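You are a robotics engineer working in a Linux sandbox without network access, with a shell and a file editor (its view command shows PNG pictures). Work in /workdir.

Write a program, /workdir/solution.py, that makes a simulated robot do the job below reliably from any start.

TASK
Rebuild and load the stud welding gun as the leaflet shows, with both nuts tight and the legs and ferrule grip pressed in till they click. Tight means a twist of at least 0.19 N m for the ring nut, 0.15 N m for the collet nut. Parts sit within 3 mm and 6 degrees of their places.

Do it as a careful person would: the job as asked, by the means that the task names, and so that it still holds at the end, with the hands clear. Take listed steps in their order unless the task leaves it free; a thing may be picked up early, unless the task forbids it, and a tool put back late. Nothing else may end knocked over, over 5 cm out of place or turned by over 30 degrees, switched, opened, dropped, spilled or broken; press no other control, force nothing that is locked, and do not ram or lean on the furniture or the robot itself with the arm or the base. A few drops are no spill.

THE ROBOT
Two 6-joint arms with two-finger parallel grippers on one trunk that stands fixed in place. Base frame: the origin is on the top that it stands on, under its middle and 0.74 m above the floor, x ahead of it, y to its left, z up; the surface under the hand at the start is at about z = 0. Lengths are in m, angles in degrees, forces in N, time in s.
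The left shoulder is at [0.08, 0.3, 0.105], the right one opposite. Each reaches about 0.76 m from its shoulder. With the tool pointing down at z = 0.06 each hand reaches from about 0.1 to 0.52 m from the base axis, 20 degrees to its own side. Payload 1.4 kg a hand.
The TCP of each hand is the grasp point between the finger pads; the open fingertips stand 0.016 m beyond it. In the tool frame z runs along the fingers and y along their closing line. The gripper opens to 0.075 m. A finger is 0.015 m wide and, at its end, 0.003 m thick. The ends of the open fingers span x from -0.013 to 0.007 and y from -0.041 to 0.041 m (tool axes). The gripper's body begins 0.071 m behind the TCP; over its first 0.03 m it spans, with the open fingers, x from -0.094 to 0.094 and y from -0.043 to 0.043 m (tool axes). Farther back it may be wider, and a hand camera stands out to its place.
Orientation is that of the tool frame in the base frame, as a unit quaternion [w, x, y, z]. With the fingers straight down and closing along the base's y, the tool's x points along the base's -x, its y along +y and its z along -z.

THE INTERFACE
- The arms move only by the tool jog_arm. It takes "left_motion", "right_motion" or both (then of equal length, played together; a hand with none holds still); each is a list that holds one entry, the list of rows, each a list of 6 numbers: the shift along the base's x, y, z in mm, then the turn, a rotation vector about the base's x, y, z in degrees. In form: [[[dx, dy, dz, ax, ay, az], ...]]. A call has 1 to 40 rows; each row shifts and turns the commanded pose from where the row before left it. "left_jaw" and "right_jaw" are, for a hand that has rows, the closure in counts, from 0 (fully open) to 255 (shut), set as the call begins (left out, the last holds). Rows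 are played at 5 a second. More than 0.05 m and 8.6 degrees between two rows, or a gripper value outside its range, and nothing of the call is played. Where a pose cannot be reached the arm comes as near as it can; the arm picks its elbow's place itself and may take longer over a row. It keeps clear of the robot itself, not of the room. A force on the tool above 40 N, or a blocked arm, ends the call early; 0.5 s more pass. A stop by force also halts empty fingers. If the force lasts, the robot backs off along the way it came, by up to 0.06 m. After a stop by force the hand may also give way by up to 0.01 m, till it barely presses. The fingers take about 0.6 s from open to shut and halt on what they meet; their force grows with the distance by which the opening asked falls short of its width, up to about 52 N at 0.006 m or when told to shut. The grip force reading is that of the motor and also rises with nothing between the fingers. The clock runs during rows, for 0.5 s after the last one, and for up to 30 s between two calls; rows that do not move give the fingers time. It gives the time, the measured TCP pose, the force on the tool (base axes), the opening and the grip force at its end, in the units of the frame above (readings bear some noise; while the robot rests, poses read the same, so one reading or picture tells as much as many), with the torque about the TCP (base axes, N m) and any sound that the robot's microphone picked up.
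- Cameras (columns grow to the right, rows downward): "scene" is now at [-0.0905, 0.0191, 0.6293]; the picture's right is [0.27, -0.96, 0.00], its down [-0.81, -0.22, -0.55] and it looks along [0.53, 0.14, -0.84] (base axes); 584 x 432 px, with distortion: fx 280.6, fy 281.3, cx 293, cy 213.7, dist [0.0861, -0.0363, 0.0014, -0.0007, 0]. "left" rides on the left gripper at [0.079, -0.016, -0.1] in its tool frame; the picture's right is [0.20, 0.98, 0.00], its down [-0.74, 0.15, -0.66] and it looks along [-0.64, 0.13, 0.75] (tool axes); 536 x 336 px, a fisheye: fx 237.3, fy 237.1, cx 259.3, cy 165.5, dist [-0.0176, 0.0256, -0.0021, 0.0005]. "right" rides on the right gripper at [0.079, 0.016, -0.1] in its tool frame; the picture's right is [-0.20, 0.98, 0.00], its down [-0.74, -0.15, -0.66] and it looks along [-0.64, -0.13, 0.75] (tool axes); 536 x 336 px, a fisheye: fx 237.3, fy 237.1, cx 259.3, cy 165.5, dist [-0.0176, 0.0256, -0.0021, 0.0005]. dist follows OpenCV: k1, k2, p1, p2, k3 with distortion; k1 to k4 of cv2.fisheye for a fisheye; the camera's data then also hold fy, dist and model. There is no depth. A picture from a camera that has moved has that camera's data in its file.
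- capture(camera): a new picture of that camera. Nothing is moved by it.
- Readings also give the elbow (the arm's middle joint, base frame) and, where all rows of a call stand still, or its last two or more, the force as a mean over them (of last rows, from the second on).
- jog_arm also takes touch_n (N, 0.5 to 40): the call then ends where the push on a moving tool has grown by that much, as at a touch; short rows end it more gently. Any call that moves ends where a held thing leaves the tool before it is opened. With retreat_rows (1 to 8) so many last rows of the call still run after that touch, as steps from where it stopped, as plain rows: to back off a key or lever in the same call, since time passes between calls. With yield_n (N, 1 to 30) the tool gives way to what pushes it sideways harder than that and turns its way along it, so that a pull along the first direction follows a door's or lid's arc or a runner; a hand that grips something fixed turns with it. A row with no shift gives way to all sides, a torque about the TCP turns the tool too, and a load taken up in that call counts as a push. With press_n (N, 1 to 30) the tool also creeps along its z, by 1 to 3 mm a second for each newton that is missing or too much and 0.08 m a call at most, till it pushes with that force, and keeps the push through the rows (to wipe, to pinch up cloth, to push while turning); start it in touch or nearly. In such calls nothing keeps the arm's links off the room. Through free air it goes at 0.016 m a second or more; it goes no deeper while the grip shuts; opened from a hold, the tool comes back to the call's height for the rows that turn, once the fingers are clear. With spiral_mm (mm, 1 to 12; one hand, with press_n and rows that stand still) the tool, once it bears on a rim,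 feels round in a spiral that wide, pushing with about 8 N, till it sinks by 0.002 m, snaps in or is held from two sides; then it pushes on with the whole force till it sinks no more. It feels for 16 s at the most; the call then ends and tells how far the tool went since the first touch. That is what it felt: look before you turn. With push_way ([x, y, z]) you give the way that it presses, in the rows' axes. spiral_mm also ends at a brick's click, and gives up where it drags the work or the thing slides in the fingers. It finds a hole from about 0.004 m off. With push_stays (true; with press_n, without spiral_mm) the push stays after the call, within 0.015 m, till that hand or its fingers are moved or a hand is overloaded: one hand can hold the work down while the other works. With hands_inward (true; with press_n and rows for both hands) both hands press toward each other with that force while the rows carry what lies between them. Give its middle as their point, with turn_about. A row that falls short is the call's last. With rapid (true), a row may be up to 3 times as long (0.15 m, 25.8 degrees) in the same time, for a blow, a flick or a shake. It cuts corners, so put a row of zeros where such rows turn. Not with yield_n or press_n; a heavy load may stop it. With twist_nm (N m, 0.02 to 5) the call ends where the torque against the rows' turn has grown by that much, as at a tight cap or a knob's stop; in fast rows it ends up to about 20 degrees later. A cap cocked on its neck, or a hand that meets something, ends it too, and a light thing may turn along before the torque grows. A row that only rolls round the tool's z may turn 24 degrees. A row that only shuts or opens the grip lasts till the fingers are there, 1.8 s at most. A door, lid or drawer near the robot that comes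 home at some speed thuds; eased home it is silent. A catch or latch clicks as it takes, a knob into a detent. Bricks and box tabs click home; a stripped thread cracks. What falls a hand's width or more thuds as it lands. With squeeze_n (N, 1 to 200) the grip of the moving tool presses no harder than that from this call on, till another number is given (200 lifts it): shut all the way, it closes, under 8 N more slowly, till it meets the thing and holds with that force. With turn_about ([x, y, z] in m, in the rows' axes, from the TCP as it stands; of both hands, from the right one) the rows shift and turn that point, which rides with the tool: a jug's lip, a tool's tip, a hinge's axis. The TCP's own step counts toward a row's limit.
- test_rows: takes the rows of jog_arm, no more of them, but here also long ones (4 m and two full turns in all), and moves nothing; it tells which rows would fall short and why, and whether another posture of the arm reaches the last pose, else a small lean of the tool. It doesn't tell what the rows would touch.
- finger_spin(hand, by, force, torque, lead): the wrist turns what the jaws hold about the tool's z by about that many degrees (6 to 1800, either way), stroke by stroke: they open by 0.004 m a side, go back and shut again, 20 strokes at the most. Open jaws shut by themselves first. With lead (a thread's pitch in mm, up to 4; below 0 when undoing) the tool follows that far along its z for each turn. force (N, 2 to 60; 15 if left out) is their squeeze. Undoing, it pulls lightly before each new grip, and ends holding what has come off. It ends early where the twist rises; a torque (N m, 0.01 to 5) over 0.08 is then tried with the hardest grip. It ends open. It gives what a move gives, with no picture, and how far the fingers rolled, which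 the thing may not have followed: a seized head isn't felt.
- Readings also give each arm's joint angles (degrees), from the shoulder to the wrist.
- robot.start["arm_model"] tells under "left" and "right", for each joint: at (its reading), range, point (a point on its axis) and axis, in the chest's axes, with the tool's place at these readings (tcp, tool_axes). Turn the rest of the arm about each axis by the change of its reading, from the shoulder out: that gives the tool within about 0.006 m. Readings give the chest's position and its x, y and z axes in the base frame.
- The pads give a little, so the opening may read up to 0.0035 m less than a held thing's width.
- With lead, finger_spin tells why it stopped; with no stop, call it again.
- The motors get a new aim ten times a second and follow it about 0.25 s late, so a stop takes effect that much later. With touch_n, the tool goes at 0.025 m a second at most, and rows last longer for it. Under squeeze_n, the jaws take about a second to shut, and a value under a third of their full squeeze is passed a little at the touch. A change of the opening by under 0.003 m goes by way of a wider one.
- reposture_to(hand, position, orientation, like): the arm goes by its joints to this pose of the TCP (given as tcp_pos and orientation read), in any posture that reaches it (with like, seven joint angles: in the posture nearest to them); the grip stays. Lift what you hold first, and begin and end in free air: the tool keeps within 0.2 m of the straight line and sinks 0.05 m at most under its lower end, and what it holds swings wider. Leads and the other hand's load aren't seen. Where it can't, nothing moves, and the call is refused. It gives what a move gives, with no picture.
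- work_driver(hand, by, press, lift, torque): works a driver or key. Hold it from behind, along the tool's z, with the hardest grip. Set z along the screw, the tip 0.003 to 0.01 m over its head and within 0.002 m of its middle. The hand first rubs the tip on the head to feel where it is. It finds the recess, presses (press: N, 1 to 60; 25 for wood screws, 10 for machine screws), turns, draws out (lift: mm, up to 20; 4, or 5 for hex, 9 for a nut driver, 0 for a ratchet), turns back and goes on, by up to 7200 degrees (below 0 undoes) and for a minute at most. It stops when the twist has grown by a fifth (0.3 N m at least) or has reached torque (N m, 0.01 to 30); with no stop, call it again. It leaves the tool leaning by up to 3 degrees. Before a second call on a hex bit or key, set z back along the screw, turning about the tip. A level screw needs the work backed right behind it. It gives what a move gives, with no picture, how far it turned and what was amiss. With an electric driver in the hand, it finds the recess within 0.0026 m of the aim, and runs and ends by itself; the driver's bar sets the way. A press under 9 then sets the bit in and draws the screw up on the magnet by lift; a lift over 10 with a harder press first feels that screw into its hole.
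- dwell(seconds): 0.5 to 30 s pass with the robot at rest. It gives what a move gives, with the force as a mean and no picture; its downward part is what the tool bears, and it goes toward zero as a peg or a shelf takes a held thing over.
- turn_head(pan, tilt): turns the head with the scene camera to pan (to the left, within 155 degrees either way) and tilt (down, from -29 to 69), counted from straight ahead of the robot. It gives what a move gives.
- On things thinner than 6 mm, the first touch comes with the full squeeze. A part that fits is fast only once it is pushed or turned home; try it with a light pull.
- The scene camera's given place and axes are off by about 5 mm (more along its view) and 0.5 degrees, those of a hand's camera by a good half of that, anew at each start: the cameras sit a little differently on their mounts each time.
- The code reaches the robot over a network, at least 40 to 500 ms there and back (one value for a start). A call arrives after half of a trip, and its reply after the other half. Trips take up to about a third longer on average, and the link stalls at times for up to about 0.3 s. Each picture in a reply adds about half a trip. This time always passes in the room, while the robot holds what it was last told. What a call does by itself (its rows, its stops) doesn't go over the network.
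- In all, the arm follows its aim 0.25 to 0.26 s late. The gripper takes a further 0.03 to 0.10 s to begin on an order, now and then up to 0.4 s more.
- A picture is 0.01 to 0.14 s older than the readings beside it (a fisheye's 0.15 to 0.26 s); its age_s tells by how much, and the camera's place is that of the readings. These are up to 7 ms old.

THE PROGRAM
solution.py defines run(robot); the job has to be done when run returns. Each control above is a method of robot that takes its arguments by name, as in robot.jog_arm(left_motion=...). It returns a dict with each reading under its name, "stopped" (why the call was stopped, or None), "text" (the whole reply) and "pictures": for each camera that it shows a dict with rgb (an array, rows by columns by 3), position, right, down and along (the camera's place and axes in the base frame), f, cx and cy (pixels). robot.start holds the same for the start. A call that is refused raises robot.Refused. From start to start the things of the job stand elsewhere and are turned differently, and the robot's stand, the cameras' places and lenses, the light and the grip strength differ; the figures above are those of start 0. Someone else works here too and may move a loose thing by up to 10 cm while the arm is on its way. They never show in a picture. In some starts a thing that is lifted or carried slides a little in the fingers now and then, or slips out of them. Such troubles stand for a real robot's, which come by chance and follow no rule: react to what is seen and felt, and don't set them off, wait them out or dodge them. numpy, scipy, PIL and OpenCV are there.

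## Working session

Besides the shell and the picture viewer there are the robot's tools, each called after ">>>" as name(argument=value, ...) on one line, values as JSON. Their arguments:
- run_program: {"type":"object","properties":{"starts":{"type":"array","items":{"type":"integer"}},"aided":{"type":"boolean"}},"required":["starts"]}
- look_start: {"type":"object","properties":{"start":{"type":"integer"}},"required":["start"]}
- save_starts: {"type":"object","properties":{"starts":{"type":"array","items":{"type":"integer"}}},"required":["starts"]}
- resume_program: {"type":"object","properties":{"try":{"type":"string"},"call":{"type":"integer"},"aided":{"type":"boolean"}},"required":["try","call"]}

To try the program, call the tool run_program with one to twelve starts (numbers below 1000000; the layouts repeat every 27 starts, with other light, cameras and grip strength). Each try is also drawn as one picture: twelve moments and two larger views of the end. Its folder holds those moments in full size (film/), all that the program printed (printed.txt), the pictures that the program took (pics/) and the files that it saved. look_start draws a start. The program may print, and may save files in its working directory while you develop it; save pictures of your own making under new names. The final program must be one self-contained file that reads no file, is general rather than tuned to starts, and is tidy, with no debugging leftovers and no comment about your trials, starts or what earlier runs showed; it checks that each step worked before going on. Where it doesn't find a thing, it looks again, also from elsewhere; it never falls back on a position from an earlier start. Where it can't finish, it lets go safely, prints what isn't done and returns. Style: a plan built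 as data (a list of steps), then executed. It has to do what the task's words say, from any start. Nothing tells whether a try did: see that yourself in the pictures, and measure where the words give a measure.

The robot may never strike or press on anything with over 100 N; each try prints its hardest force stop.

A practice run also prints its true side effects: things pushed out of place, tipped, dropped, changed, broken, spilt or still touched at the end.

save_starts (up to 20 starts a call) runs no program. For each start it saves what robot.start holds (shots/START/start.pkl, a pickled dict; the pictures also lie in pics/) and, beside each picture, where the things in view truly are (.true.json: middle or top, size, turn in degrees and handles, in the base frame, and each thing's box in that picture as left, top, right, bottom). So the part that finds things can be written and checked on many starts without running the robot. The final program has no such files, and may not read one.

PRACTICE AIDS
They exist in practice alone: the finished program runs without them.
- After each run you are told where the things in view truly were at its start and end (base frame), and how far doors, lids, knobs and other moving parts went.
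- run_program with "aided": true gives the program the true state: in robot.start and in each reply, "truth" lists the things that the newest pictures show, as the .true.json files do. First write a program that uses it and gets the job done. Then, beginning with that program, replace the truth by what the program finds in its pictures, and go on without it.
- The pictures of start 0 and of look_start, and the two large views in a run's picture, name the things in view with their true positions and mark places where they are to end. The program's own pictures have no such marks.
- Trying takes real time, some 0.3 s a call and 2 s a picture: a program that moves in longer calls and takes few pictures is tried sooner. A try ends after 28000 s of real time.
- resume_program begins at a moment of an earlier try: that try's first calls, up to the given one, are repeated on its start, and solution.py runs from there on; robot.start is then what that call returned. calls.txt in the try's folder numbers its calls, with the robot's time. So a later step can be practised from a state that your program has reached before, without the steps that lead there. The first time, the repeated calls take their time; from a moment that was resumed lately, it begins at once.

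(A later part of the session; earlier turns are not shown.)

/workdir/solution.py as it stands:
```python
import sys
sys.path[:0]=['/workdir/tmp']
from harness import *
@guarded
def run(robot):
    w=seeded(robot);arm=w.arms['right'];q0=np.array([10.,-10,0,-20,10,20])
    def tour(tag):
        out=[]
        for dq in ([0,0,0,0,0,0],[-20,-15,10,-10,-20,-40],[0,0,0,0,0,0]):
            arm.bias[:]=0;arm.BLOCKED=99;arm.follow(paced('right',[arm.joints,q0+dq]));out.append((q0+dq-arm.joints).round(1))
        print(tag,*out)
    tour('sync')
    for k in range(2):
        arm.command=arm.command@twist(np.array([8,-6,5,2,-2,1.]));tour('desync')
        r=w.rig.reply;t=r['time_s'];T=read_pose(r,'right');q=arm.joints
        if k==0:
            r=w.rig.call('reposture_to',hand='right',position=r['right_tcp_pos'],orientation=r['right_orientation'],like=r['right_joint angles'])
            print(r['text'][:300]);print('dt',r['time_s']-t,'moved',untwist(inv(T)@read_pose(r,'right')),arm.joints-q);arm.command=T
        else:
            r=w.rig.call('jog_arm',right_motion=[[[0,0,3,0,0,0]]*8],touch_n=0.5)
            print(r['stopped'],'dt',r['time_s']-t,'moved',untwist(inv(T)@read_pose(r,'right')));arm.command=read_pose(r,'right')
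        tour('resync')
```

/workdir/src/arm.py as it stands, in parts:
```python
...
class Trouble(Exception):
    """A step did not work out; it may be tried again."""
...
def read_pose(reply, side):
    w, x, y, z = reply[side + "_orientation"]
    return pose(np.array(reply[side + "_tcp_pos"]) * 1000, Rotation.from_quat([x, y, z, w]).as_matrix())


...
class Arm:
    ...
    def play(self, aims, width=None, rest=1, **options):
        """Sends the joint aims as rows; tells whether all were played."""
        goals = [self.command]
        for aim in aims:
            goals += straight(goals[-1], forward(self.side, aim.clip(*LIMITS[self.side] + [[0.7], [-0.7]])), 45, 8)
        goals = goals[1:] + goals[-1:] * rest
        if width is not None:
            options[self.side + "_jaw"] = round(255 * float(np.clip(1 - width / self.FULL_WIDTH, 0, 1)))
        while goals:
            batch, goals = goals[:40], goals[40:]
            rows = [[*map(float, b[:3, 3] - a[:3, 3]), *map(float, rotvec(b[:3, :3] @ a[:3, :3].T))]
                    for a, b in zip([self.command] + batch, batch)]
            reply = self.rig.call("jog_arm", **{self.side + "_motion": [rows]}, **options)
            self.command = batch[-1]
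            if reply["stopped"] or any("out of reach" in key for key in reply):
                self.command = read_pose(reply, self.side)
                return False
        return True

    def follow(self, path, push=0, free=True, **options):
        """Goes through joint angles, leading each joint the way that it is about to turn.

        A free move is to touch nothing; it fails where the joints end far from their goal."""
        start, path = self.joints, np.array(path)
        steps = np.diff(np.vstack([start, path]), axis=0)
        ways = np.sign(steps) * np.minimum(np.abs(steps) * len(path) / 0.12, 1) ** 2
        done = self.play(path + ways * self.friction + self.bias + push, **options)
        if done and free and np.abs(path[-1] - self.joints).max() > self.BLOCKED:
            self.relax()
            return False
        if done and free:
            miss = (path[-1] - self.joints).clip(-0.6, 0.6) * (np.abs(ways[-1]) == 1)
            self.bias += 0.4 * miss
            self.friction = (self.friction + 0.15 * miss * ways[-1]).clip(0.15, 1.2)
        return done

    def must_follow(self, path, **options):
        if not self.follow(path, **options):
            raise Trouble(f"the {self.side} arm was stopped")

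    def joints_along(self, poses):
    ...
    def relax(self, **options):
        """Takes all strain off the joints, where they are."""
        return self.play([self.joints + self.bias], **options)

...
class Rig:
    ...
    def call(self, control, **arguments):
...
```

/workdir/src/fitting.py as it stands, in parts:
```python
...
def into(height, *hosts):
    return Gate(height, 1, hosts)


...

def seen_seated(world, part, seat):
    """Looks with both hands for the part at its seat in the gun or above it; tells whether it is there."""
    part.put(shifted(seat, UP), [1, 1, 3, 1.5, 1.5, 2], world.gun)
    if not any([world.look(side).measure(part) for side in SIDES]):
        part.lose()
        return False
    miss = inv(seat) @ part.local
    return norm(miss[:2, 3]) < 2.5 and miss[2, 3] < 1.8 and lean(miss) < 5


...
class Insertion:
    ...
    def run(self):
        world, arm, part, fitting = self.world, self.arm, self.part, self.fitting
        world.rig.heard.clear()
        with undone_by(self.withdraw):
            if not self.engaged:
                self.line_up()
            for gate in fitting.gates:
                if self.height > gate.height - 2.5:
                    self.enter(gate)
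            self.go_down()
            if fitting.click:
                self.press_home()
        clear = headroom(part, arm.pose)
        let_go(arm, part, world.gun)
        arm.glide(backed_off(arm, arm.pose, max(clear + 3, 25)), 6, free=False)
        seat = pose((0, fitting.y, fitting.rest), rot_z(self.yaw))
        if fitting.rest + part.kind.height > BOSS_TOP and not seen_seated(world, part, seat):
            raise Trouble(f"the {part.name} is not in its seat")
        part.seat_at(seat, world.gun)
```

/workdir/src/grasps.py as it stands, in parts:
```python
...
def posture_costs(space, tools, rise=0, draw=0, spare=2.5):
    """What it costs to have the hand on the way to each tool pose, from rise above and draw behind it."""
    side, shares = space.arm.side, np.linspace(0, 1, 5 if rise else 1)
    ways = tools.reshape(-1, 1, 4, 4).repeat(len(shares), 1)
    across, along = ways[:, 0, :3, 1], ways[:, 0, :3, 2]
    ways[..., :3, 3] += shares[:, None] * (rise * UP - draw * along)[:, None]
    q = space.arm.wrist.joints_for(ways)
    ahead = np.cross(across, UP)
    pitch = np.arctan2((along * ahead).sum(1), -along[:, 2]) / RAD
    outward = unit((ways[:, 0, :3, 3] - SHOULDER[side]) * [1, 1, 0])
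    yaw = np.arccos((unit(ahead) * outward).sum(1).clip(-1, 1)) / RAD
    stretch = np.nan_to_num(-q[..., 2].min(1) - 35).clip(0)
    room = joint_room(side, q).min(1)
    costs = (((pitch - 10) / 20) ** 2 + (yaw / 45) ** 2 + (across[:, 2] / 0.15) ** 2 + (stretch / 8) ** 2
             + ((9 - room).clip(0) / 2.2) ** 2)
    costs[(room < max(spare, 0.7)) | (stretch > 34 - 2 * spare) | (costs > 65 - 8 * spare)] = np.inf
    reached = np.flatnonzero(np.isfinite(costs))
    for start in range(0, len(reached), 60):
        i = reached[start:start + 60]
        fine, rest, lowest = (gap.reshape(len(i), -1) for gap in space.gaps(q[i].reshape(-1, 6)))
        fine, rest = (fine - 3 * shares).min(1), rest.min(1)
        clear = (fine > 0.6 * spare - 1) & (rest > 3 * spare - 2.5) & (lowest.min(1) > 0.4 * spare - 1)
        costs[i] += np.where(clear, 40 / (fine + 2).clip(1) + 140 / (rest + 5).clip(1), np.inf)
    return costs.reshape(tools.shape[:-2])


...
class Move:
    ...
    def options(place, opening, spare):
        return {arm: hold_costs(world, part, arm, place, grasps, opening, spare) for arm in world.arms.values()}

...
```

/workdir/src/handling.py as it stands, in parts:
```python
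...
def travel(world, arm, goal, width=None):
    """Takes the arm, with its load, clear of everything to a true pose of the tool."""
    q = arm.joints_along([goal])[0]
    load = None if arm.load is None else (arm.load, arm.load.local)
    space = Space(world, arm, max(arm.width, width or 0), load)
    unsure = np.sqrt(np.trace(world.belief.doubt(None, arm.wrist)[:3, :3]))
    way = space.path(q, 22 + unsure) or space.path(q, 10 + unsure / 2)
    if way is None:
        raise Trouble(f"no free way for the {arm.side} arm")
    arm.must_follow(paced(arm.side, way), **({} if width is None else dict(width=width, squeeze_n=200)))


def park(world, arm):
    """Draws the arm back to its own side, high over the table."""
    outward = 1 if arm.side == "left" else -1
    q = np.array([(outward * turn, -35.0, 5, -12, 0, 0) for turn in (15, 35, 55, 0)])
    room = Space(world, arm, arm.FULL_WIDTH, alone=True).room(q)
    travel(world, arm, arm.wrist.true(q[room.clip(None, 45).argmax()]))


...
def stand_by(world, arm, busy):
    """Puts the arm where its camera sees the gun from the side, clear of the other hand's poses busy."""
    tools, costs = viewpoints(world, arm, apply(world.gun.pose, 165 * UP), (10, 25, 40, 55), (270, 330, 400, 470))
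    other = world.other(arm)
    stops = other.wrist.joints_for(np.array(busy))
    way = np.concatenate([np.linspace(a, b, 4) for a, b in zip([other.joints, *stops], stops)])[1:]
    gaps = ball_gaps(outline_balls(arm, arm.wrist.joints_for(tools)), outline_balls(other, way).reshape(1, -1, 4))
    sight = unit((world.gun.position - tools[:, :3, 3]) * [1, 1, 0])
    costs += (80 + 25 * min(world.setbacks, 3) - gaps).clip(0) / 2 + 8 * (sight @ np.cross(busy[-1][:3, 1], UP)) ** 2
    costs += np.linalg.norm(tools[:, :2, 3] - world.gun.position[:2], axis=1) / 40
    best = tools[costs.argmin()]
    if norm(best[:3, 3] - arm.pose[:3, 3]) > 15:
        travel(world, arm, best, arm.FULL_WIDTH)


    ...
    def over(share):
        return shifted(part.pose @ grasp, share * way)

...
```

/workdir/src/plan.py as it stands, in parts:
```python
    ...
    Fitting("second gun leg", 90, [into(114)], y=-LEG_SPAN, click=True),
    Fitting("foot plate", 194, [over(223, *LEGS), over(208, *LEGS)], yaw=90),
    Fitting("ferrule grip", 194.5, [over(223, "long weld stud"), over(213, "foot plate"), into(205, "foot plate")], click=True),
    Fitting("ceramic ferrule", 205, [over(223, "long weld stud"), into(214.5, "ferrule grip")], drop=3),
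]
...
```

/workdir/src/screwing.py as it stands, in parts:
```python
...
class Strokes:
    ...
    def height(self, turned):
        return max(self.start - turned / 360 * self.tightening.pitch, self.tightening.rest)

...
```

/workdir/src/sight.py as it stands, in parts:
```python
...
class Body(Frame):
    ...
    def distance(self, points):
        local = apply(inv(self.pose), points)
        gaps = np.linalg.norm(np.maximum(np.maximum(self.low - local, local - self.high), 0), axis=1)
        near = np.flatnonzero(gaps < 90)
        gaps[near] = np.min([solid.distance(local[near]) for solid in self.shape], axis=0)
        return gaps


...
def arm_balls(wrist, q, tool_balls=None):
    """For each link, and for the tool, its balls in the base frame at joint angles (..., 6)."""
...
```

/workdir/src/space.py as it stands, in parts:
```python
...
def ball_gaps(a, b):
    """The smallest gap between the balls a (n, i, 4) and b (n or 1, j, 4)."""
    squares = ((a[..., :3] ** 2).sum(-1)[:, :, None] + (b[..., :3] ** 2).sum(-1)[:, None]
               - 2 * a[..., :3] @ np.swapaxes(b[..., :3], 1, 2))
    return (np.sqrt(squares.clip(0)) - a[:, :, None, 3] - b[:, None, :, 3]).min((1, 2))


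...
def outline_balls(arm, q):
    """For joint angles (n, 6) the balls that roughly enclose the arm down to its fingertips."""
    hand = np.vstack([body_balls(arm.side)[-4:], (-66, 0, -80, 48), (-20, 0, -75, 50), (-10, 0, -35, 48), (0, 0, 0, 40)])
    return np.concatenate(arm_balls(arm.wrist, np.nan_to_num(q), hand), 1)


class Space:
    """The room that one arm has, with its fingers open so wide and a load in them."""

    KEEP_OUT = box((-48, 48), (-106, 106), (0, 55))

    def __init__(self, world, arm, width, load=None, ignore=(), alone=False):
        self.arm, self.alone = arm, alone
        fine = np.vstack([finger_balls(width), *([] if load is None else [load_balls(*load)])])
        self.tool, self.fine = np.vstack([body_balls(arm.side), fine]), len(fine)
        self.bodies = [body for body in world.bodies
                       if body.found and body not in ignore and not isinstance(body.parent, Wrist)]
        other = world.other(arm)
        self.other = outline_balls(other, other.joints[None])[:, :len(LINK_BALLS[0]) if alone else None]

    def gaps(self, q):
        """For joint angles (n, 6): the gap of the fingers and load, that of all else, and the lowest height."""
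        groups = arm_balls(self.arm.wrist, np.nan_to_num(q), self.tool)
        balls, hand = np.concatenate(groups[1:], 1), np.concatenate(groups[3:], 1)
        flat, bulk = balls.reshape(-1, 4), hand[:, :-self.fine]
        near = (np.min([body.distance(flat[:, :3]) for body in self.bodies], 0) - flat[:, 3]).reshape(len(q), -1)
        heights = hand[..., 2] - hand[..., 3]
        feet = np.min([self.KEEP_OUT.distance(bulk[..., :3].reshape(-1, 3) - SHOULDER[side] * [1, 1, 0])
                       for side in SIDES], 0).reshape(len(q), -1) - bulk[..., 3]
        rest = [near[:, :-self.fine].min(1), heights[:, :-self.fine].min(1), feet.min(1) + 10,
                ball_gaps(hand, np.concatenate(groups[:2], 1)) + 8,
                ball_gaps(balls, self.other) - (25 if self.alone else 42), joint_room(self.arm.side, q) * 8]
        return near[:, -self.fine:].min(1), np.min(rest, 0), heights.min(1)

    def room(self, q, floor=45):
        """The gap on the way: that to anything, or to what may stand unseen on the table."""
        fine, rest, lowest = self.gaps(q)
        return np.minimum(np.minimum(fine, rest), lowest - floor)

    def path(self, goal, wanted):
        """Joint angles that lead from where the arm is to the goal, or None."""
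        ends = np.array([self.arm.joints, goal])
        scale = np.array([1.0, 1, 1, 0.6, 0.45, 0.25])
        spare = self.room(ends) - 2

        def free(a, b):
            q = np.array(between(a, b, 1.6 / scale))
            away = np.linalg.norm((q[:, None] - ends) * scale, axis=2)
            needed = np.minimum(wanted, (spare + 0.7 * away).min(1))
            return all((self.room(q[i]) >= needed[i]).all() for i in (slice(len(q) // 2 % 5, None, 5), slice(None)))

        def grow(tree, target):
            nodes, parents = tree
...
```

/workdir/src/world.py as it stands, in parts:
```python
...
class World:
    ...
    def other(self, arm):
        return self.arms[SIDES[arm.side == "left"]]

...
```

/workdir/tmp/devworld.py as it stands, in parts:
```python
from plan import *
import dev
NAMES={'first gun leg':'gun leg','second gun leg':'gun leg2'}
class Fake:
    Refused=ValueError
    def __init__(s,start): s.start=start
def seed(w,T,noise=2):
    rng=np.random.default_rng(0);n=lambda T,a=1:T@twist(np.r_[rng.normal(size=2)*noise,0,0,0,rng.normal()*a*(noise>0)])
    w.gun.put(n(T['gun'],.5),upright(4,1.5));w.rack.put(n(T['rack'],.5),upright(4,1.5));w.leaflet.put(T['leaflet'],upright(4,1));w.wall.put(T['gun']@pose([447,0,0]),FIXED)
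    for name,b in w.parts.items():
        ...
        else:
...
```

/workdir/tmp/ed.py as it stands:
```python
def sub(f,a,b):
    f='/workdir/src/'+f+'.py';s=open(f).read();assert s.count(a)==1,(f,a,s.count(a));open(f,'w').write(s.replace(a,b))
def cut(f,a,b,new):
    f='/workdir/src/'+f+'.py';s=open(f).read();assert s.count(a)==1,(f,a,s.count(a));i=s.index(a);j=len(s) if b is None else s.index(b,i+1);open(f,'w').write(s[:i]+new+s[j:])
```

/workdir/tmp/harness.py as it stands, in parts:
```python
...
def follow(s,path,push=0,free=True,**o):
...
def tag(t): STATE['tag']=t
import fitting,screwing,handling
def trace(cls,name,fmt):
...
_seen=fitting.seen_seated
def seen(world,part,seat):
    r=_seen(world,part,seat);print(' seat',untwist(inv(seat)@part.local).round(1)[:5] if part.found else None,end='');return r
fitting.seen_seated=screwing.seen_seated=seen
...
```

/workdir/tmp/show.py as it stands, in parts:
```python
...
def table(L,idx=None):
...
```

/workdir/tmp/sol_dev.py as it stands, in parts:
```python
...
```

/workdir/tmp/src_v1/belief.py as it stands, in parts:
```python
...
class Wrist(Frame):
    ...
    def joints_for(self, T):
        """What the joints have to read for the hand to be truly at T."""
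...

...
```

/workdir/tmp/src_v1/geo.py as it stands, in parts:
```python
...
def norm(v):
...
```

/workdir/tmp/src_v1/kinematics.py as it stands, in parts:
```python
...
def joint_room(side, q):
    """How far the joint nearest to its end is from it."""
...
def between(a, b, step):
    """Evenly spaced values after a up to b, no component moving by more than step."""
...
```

View /workdir/tmp/a.png

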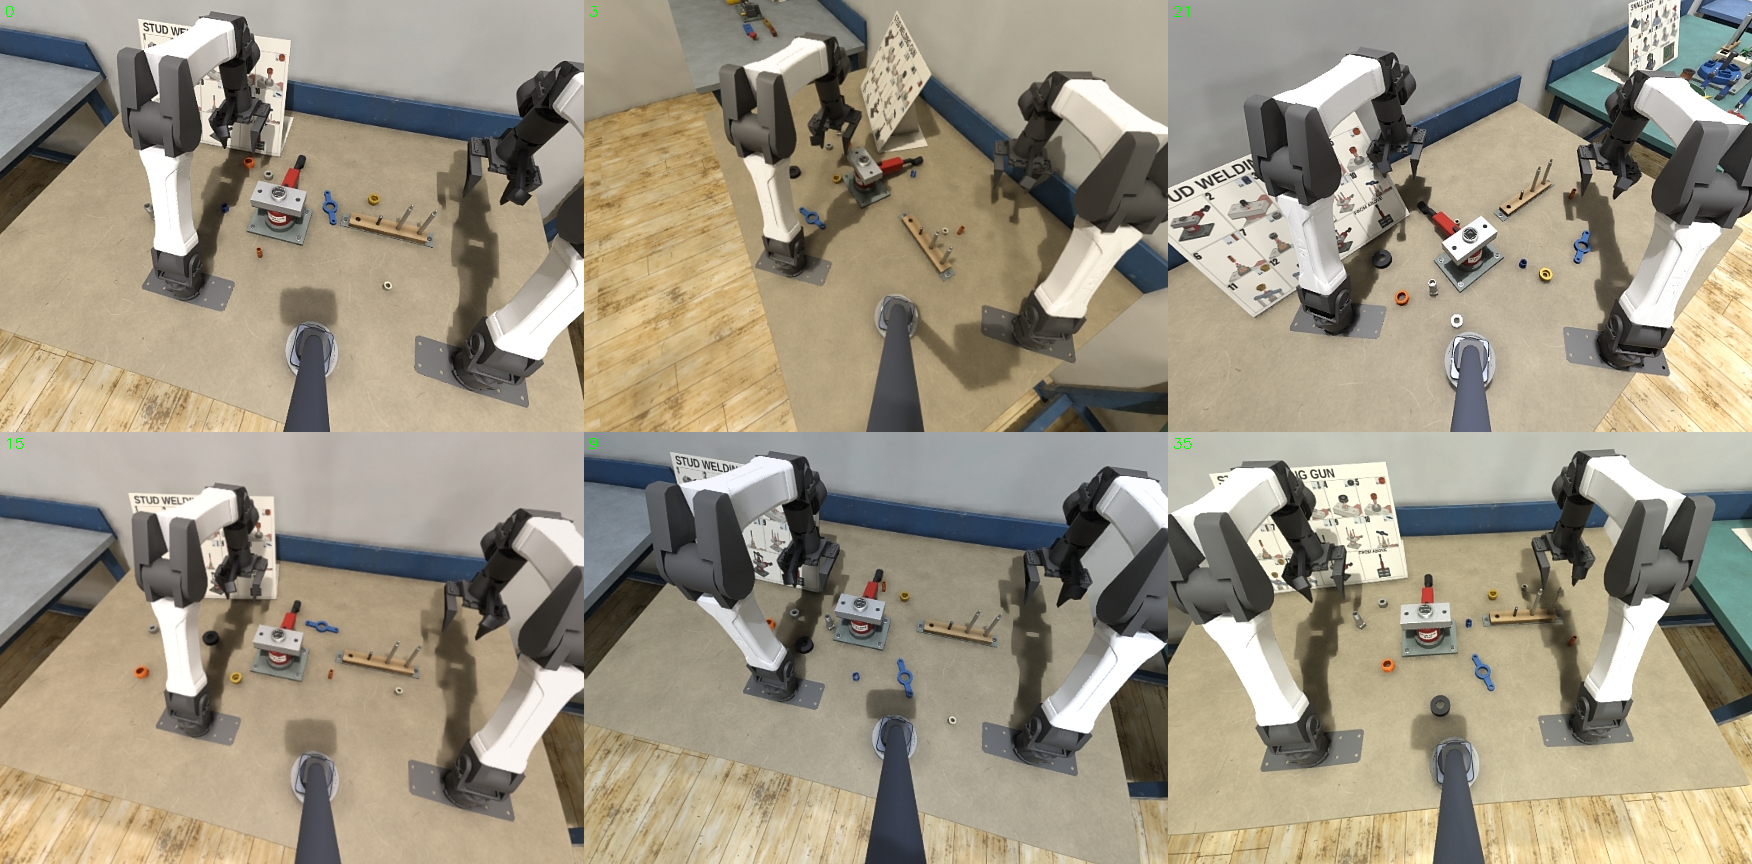

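```bash
cd /workdir && cp -r src tmp/src_v2 && cat > tmp/t.py <<'E'
from ed import *
cut('space','    def gaps(self, q):','    def path(self','''    def gaps(self, q):
        """For joint angles (n, 6) the margins (n, 8) of the fingers and load, of the rest of the arm to things,
        table, arm feet, itself and the other arm, of the joints, and the hand's lowest height."""
        groups = arm_balls(self.arm.wrist, np.nan_to_num(q), self.tool)
        balls, hand = np.concatenate(groups[1:], 1), np.concatenate(groups[3:], 1)
        flat, bulk = balls.reshape(-1, 4), hand[:, :-self.fine]
        near = (np.min([body.distance(flat[:, :3]) for body in self.bodies], 0) - flat[:, 3]).reshape(len(q), -1)
        heights = hand[..., 2] - hand[..., 3]
        feet = np.min([self.KEEP_OUT.distance(bulk[..., :3].reshape(-1, 3) - SHOULDER[side] * [1, 1, 0])
                       for side in SIDES], 0).reshape(len(q), -1) - bulk[..., 3]
        itself = np.minimum(ball_gaps(hand, groups[0]) - 14, ball_gaps(hand, groups[1]) + 8)
        return np.stack([near[:, -self.fine:].min(1), near[:, :-self.fine].min(1), heights[:, :-self.fine].min(1),
                         feet.min(1) + 10, itself, ball_gaps(balls, self.other) - (25 if self.alone else 30),
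                         joint_room(self.arm.side, q) * 8, heights.min(1)], 1)

    def margins(self, q):
        """The gaps on the way, where things may stand unseen on the table."""
        return self.gaps(q) - self.UNSEEN * np.eye(8)[-1]

    def room(self, q):
        return self.margins(q).min(1)

    def meets_other(self, q):
        return self.gaps(q[None])[0, 5] < 0

''')
sub('space','''(0, 55))

''','''(0, 55))
    UNSEEN = 45

''')
sub('space','''        spare = self.room(ends) - 2
''','''        spare = self.margins(ends) - 2
''')
sub('space','''(spare + 0.7 * away).min(1))
            return all((self.room(q[i])''','''(spare + 0.7 * away[..., None]).min(1))
            return all((self.margins(q[i])''')
sub('grasps','''        fine, rest, lowest = (gap.reshape(len(i), -1) for gap in space.gaps(q[i].reshape(-1, 6)))
        fine, rest = (fine - 3 * shares).min(1), rest.min(1)
        clear = (fine > 0.6 * spare - 1) & (rest > 3 * spare - 2.5) & (lowest.min(1) > 0.4 * spare - 1)
''','''        gaps = space.gaps(q[i].reshape(-1, 6)).reshape(len(i), len(shares), -1)
        fine, rest = (gaps[..., 0] - 3 * shares).min(1), gaps[..., 1:-1].min((1, 2))
        clear = (fine > 0.6 * spare - 1) & (rest > 3 * spare - 2.5) & (gaps[..., -1].min(1) > 0.4 * spare - 1)
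''')
sub('grasps','''    room = joint_room(side, q).min(1)
''','''    off_axis = np.linalg.norm((ways @ inv(TOOL))[..., :2, 3] - SHOULDER[side][:2], axis=2).min(1)
    room = np.minimum(joint_room(side, q).min(1), (off_axis - 45) / 5)
''')
sub('handling','''    space = Space(world, arm, max(arm.width, width or 0), load)
''','''    if Space(world, arm, arm.FULL_WIDTH, load).meets_other(q) and world.other(arm).load is None:
        park(world, world.other(arm))
    if np.abs(arm.bias).max() > 1.3:
        arm.restart()
    space = Space(world, arm, max(arm.width, width or 0), load)
''')
sub('handling','''    way = space.path(q, 22 + unsure) or space.path(q, 10 + unsure / 2)
    if way is None:''','''    way = not space.meets_other(q) and (space.path(q, 22 + unsure) or space.path(q, 10 + unsure / 2))
    if not way:''')
sub('handling','''    room = Space(world, arm, arm.FULL_WIDTH, alone=True).room(q)
''','''    room = Space(world, arm, arm.FULL_WIDTH).room(q)
    if room.max() < 0:
        raise Trouble(f"there is no room for the {arm.side} arm")
''')
sub('handling','''    gaps = ball_gaps(outline_balls(arm, arm.wrist.joints_for(tools)), outline_balls(other, way).reshape(1, -1, 4))
''','''    balls = outline_balls(arm, arm.wrist.joints_for(tools))
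    gaps = ball_gaps(balls, outline_balls(other, way).reshape(1, -1, 4))
    costs += 3 * (45 - np.minimum(gaps, ball_gaps(balls, outline_balls(other, other.joints[None])))).clip(0)
''')
sub('arm','''                self.command = read_pose(reply, self.side)
                return False
        return True
''','''                self.command = read_pose(reply, self.side)
                if "now the measured one" not in (reply["stopped"] or ""):
                    self.restart()
                return False
        return True

    def restart(self):
        """Aims the arm at where it is, whatever the robot has made of the rows so far."""
        reply, side = self.rig.reply, self.side
        with suppress(Trouble):
            self.rig.call("reposture_to", hand=side, position=reply[side + "_tcp_pos"],
                          orientation=reply[side + "_orientation"], like=reply[side + "_joint angles"])
            self.command, self.bias = read_pose(reply, side), np.zeros(6)
''')
sub('arm','''            self.relax()
            return False
        if done and free:''','''            self.restart()
            return False
        if done and free:''')
sub('arm','''        if not self.follow(path, **options):
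            raise Trouble(f"the {self.side} arm was stopped")
''','''        """Follows a path; a free move that ends just short of its goal gets a second try."""
        done = self.follow(path, **options)
        if not done and options.get("free", True) and np.abs(path[-1] - self.joints).max() < 6:
            done = not self.rig.reply["stopped"] and self.follow(between(self.joints, path[-1], 1.5))
        if not done:
            raise Trouble(f"the {self.side} arm was stopped")
''')
sub('plan','"foot plate", 194,','"foot plate", 194.5,')
sub('plan','"ceramic ferrule", 205, [over(223, "long weld stud"), into(214.5, "ferrule grip")], drop=3)','"ceramic ferrule", 206, [over(223, "long weld stud"), into(214.5, "ferrule grip")], drop=2)')
E
./py tmp/t.py; cat tmp/plans.py; time ./py tmp/plans.py | cut -c1-220
```

```text
from dev import *
from devworld import *
import time
Ls=pickle.load(open('/workdir/tmp/layouts.pkl','rb'))
def desc(T):
    ahead=np.cross(T[:3,1],UP);return 'y%d p%d'%(bearing(ahead),np.arctan2(T[:3,2]@ahead,-T[2,2])/RAD)
for s in map(int,sys.argv[1:]) if len(sys.argv)>1 else range(27):
    w=World(Fake(start(s)));seed(w,Ls[s],0);o=[];t=time.time()
    for st in PLAN:
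        p=w.parts[st.name]
        if isinstance(st,Fitting):
            pl=st.place(w)
            if p.found:
                try:
                    m=next_move(w,p,pl);o.append('%s:%s%d%s'%(st.name.split()[-1][:4],m.arm.side[0],m.cost,'' if m.place is pl else '*'))
                    if len(sys.argv)>1: print(st.name,m.arm.side,round(m.cost),desc(m.tool),desc(m.end),m.place.pose[:3,3].round())
                except Trouble: o.append(st.name+':NONE')
            p.seat_at(pose((0,st.y,st.rest),rot_z(st.yaw)),w.gun)
        else: p.seat_at(pose((0,0,st.rest)),w.gun)
    print(s,' '.join(o),'%.0fs'%(time.time()-t),flush=True)
0 spri:l16 pist:l7 nut:l10 bell:l12 coll:l14 nut:l13 stud:l14 leg:l16 leg:r13 plat:l20 grip:l17 ferr:l17 5s
1 spri:l14 pist:l6 nut:r14 bell:l13 coll:l13 nut:r11 stud:r17 leg:r20 leg:r13 plat:l11 grip:r23 ferr:r17 5s
2 spri:r15 pist:l14 nut:l13 bell:r16 coll:l21 nut:l43* stud:r17 leg:r20 leg:r13 plat:l12 grip:r17 ferr:r19 7s
3 spri:l22 pist:l7 nut:l10 bell:l12 coll:l11 nut:l9 stud:l16 leg:l18 leg:l15 plat:l38* grip:l23 ferr:l18 6s
4 spri:l19 pist:l6 nut:l11 bell:l11 coll:l10 nut:l11 stud:l16 leg:l18 leg:l15 plat:r42* grip:l19 ferr:l17 6s
5 spri:l19 pist:l7 nut:l30 bell:l13 coll:l13 nut:l9 stud:l16 leg:l18 leg:l15 plat:l17 grip:l19 ferr:l17 5s
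6 spri:l16 pist:l6 nut:l11 bell:l13 coll:l11 nut:l13 stud:l15 leg:l18 leg:r13 plat:r24 grip:l16 ferr:l22 5s
7 spri:l15 pist:l5 nut:l13 bell:l14 coll:l10 nut:l11 stud:l15 leg:l18 leg:r13 plat:l16 grip:r25 ferr:l20 5s
8 spri:r24 pist:l5 nut:l11 bell:l18 coll:r12 nut:l11 stud:l16 leg:l21 leg:r12 plat:r14 grip:r20 ferr:r21 5s
9 spri:l16 pist:l15 nut:l48* bell:l12 coll:r20 nut:l11 stud:l14 leg:l16 leg:r13 plat:l30 grip:l18 ferr:l18 6s
10 spri:l18 pist:l9 nut:r15 bell:l11 coll:l11 nut:l14 stud:l15 leg:l18 leg:r13 plat:l51* grip:r23 ferr:l17 7s
11 spri:l15 pist:l7 nut:r17 bell:l19 coll:l15 nut:l9 stud:l14 leg:l16 leg:r13 plat:r40* grip:l17 ferr:l17 8s
12 spri:l14 pist:l5 nut:l11 bell:l10 coll:l18 nut:l11 stud:l14 leg:l16 leg:r13 plat:r24 grip:l19 ferr:l23 5s
13 spri:l17 pist:l5 nut:l11 bell:l11 coll:l11 nut:l12 stud:l14 leg:l16 leg:r13 plat:l15 grip:l16 ferr:l19 5s
14 spri:l16 pist:l10 nut:l14 bell:l11 coll:l12 nut:l10 stud:l15 leg:l18 leg:r13 plat:l15 grip:r23 ferr:l16 5s
15 spri:l21 nut:l10 bell:l11 coll:l12 nut:l9 stud:l14 leg:l16 leg:r13 plat:r22 grip:l29 ferr:l18 5s
16 spri:r16 pist:r10 nut:r13 bell:r19 coll:r20 nut:r14 stud:r16 leg:r18 leg:r13 plat:r16 grip:r17 ferr:l40 8s
17 spri:r15 pist:l6 nut:l11 bell:l12 coll:r12 nut:l16 stud:r17 leg:r20 leg:r13 plat:r12 grip:r18 ferr:r17 5s
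18 spri:l13 pist:r11 nut:l16 bell:l11 coll:l10 nut:l9 stud:l15 leg:l18 leg:r13 plat:r24 grip:l18 ferr:r23 5s
19 spri:r20 pist:l6 nut:l12 bell:r22 coll:r14 nut:l9 stud:l15 leg:l19 leg:r13 plat:l11 grip:l16 ferr:l24 5s
20 spri:l102* pist:r21 nut:l12 bell:l20 coll:l11 nut:l11 stud:l15 leg:l18 leg:r13 plat:r19 grip:l30 ferr:l22 14s
21 spri:l17 pist:l12 nut:l17 bell:r20 coll:r11 nut:l20 stud:l15 leg:r17 leg:r14 plat:r18 grip:l17 ferr:r24 6s
22 spri:l17 pist:l5 nut:l14 bell:l14 coll:r14 nut:l10 stud:l15 leg:l18 leg:r13 plat:r17 grip:l16 ferr:l17 5s
23 spri:l16 pist:l6 nut:l19 bell:l12 coll:l17 nut:l10 stud:l15 leg:l18 leg:r13 plat:r22 grip:l23 ferr:l26 5s
24 spri:l15 pist:l7 nut:l19 bell:l15 coll:l18 nut:l22 stud:l14 leg:l16 leg:r13 plat:r24 grip:l16 ferr:r22 5s
25 spri:l17 pist:l11 nut:l23 bell:l12 coll:r13 nut:l11 stud:l15 leg:l18 leg:r13 plat:r21 grip:r19 ferr:l32 6s
26 spri:l18 pist:l11 nut:l11 bell:r16 coll:r24 nut:r11 stud:l15 leg:l19 leg:r13 plat:r12 grip:l15 ferr:r19 6s
real	2m50.274s
user	3m32.154s
sys	0m2.348s
```

```bash
cd /workdir && cat > tmp/t.py <<'E'
from ed import *
sub('fitting','''def seen_seated(world, part, seat):''','''def seen_seated(world, part, seat, proud=1.8):''')
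sub('fitting','miss[2, 3] < 1.8 and','miss[2, 3] < proud and')
sub('fitting','''        if fitting.rest + part.kind.height > BOSS_TOP and not seen_seated(world, part, seat):''','''        shows = fitting.rest + part.kind.height > BOSS_TOP
        if shows and not seen_seated(world, part, seat, 7 if fitting.click else 2):''')
E
./py tmp/t.py; sed -i 's/def seen(world,part,seat):/def seen(world,part,seat,*a):/; s/r=_seen(world,part,seat);/r=_seen(world,part,seat,*a);/' tmp/harness.py; cp tmp/sol_dev.py solution.py; rm -rf tmp/live; cp -r src tmp/live
```

```text
(no output)
```

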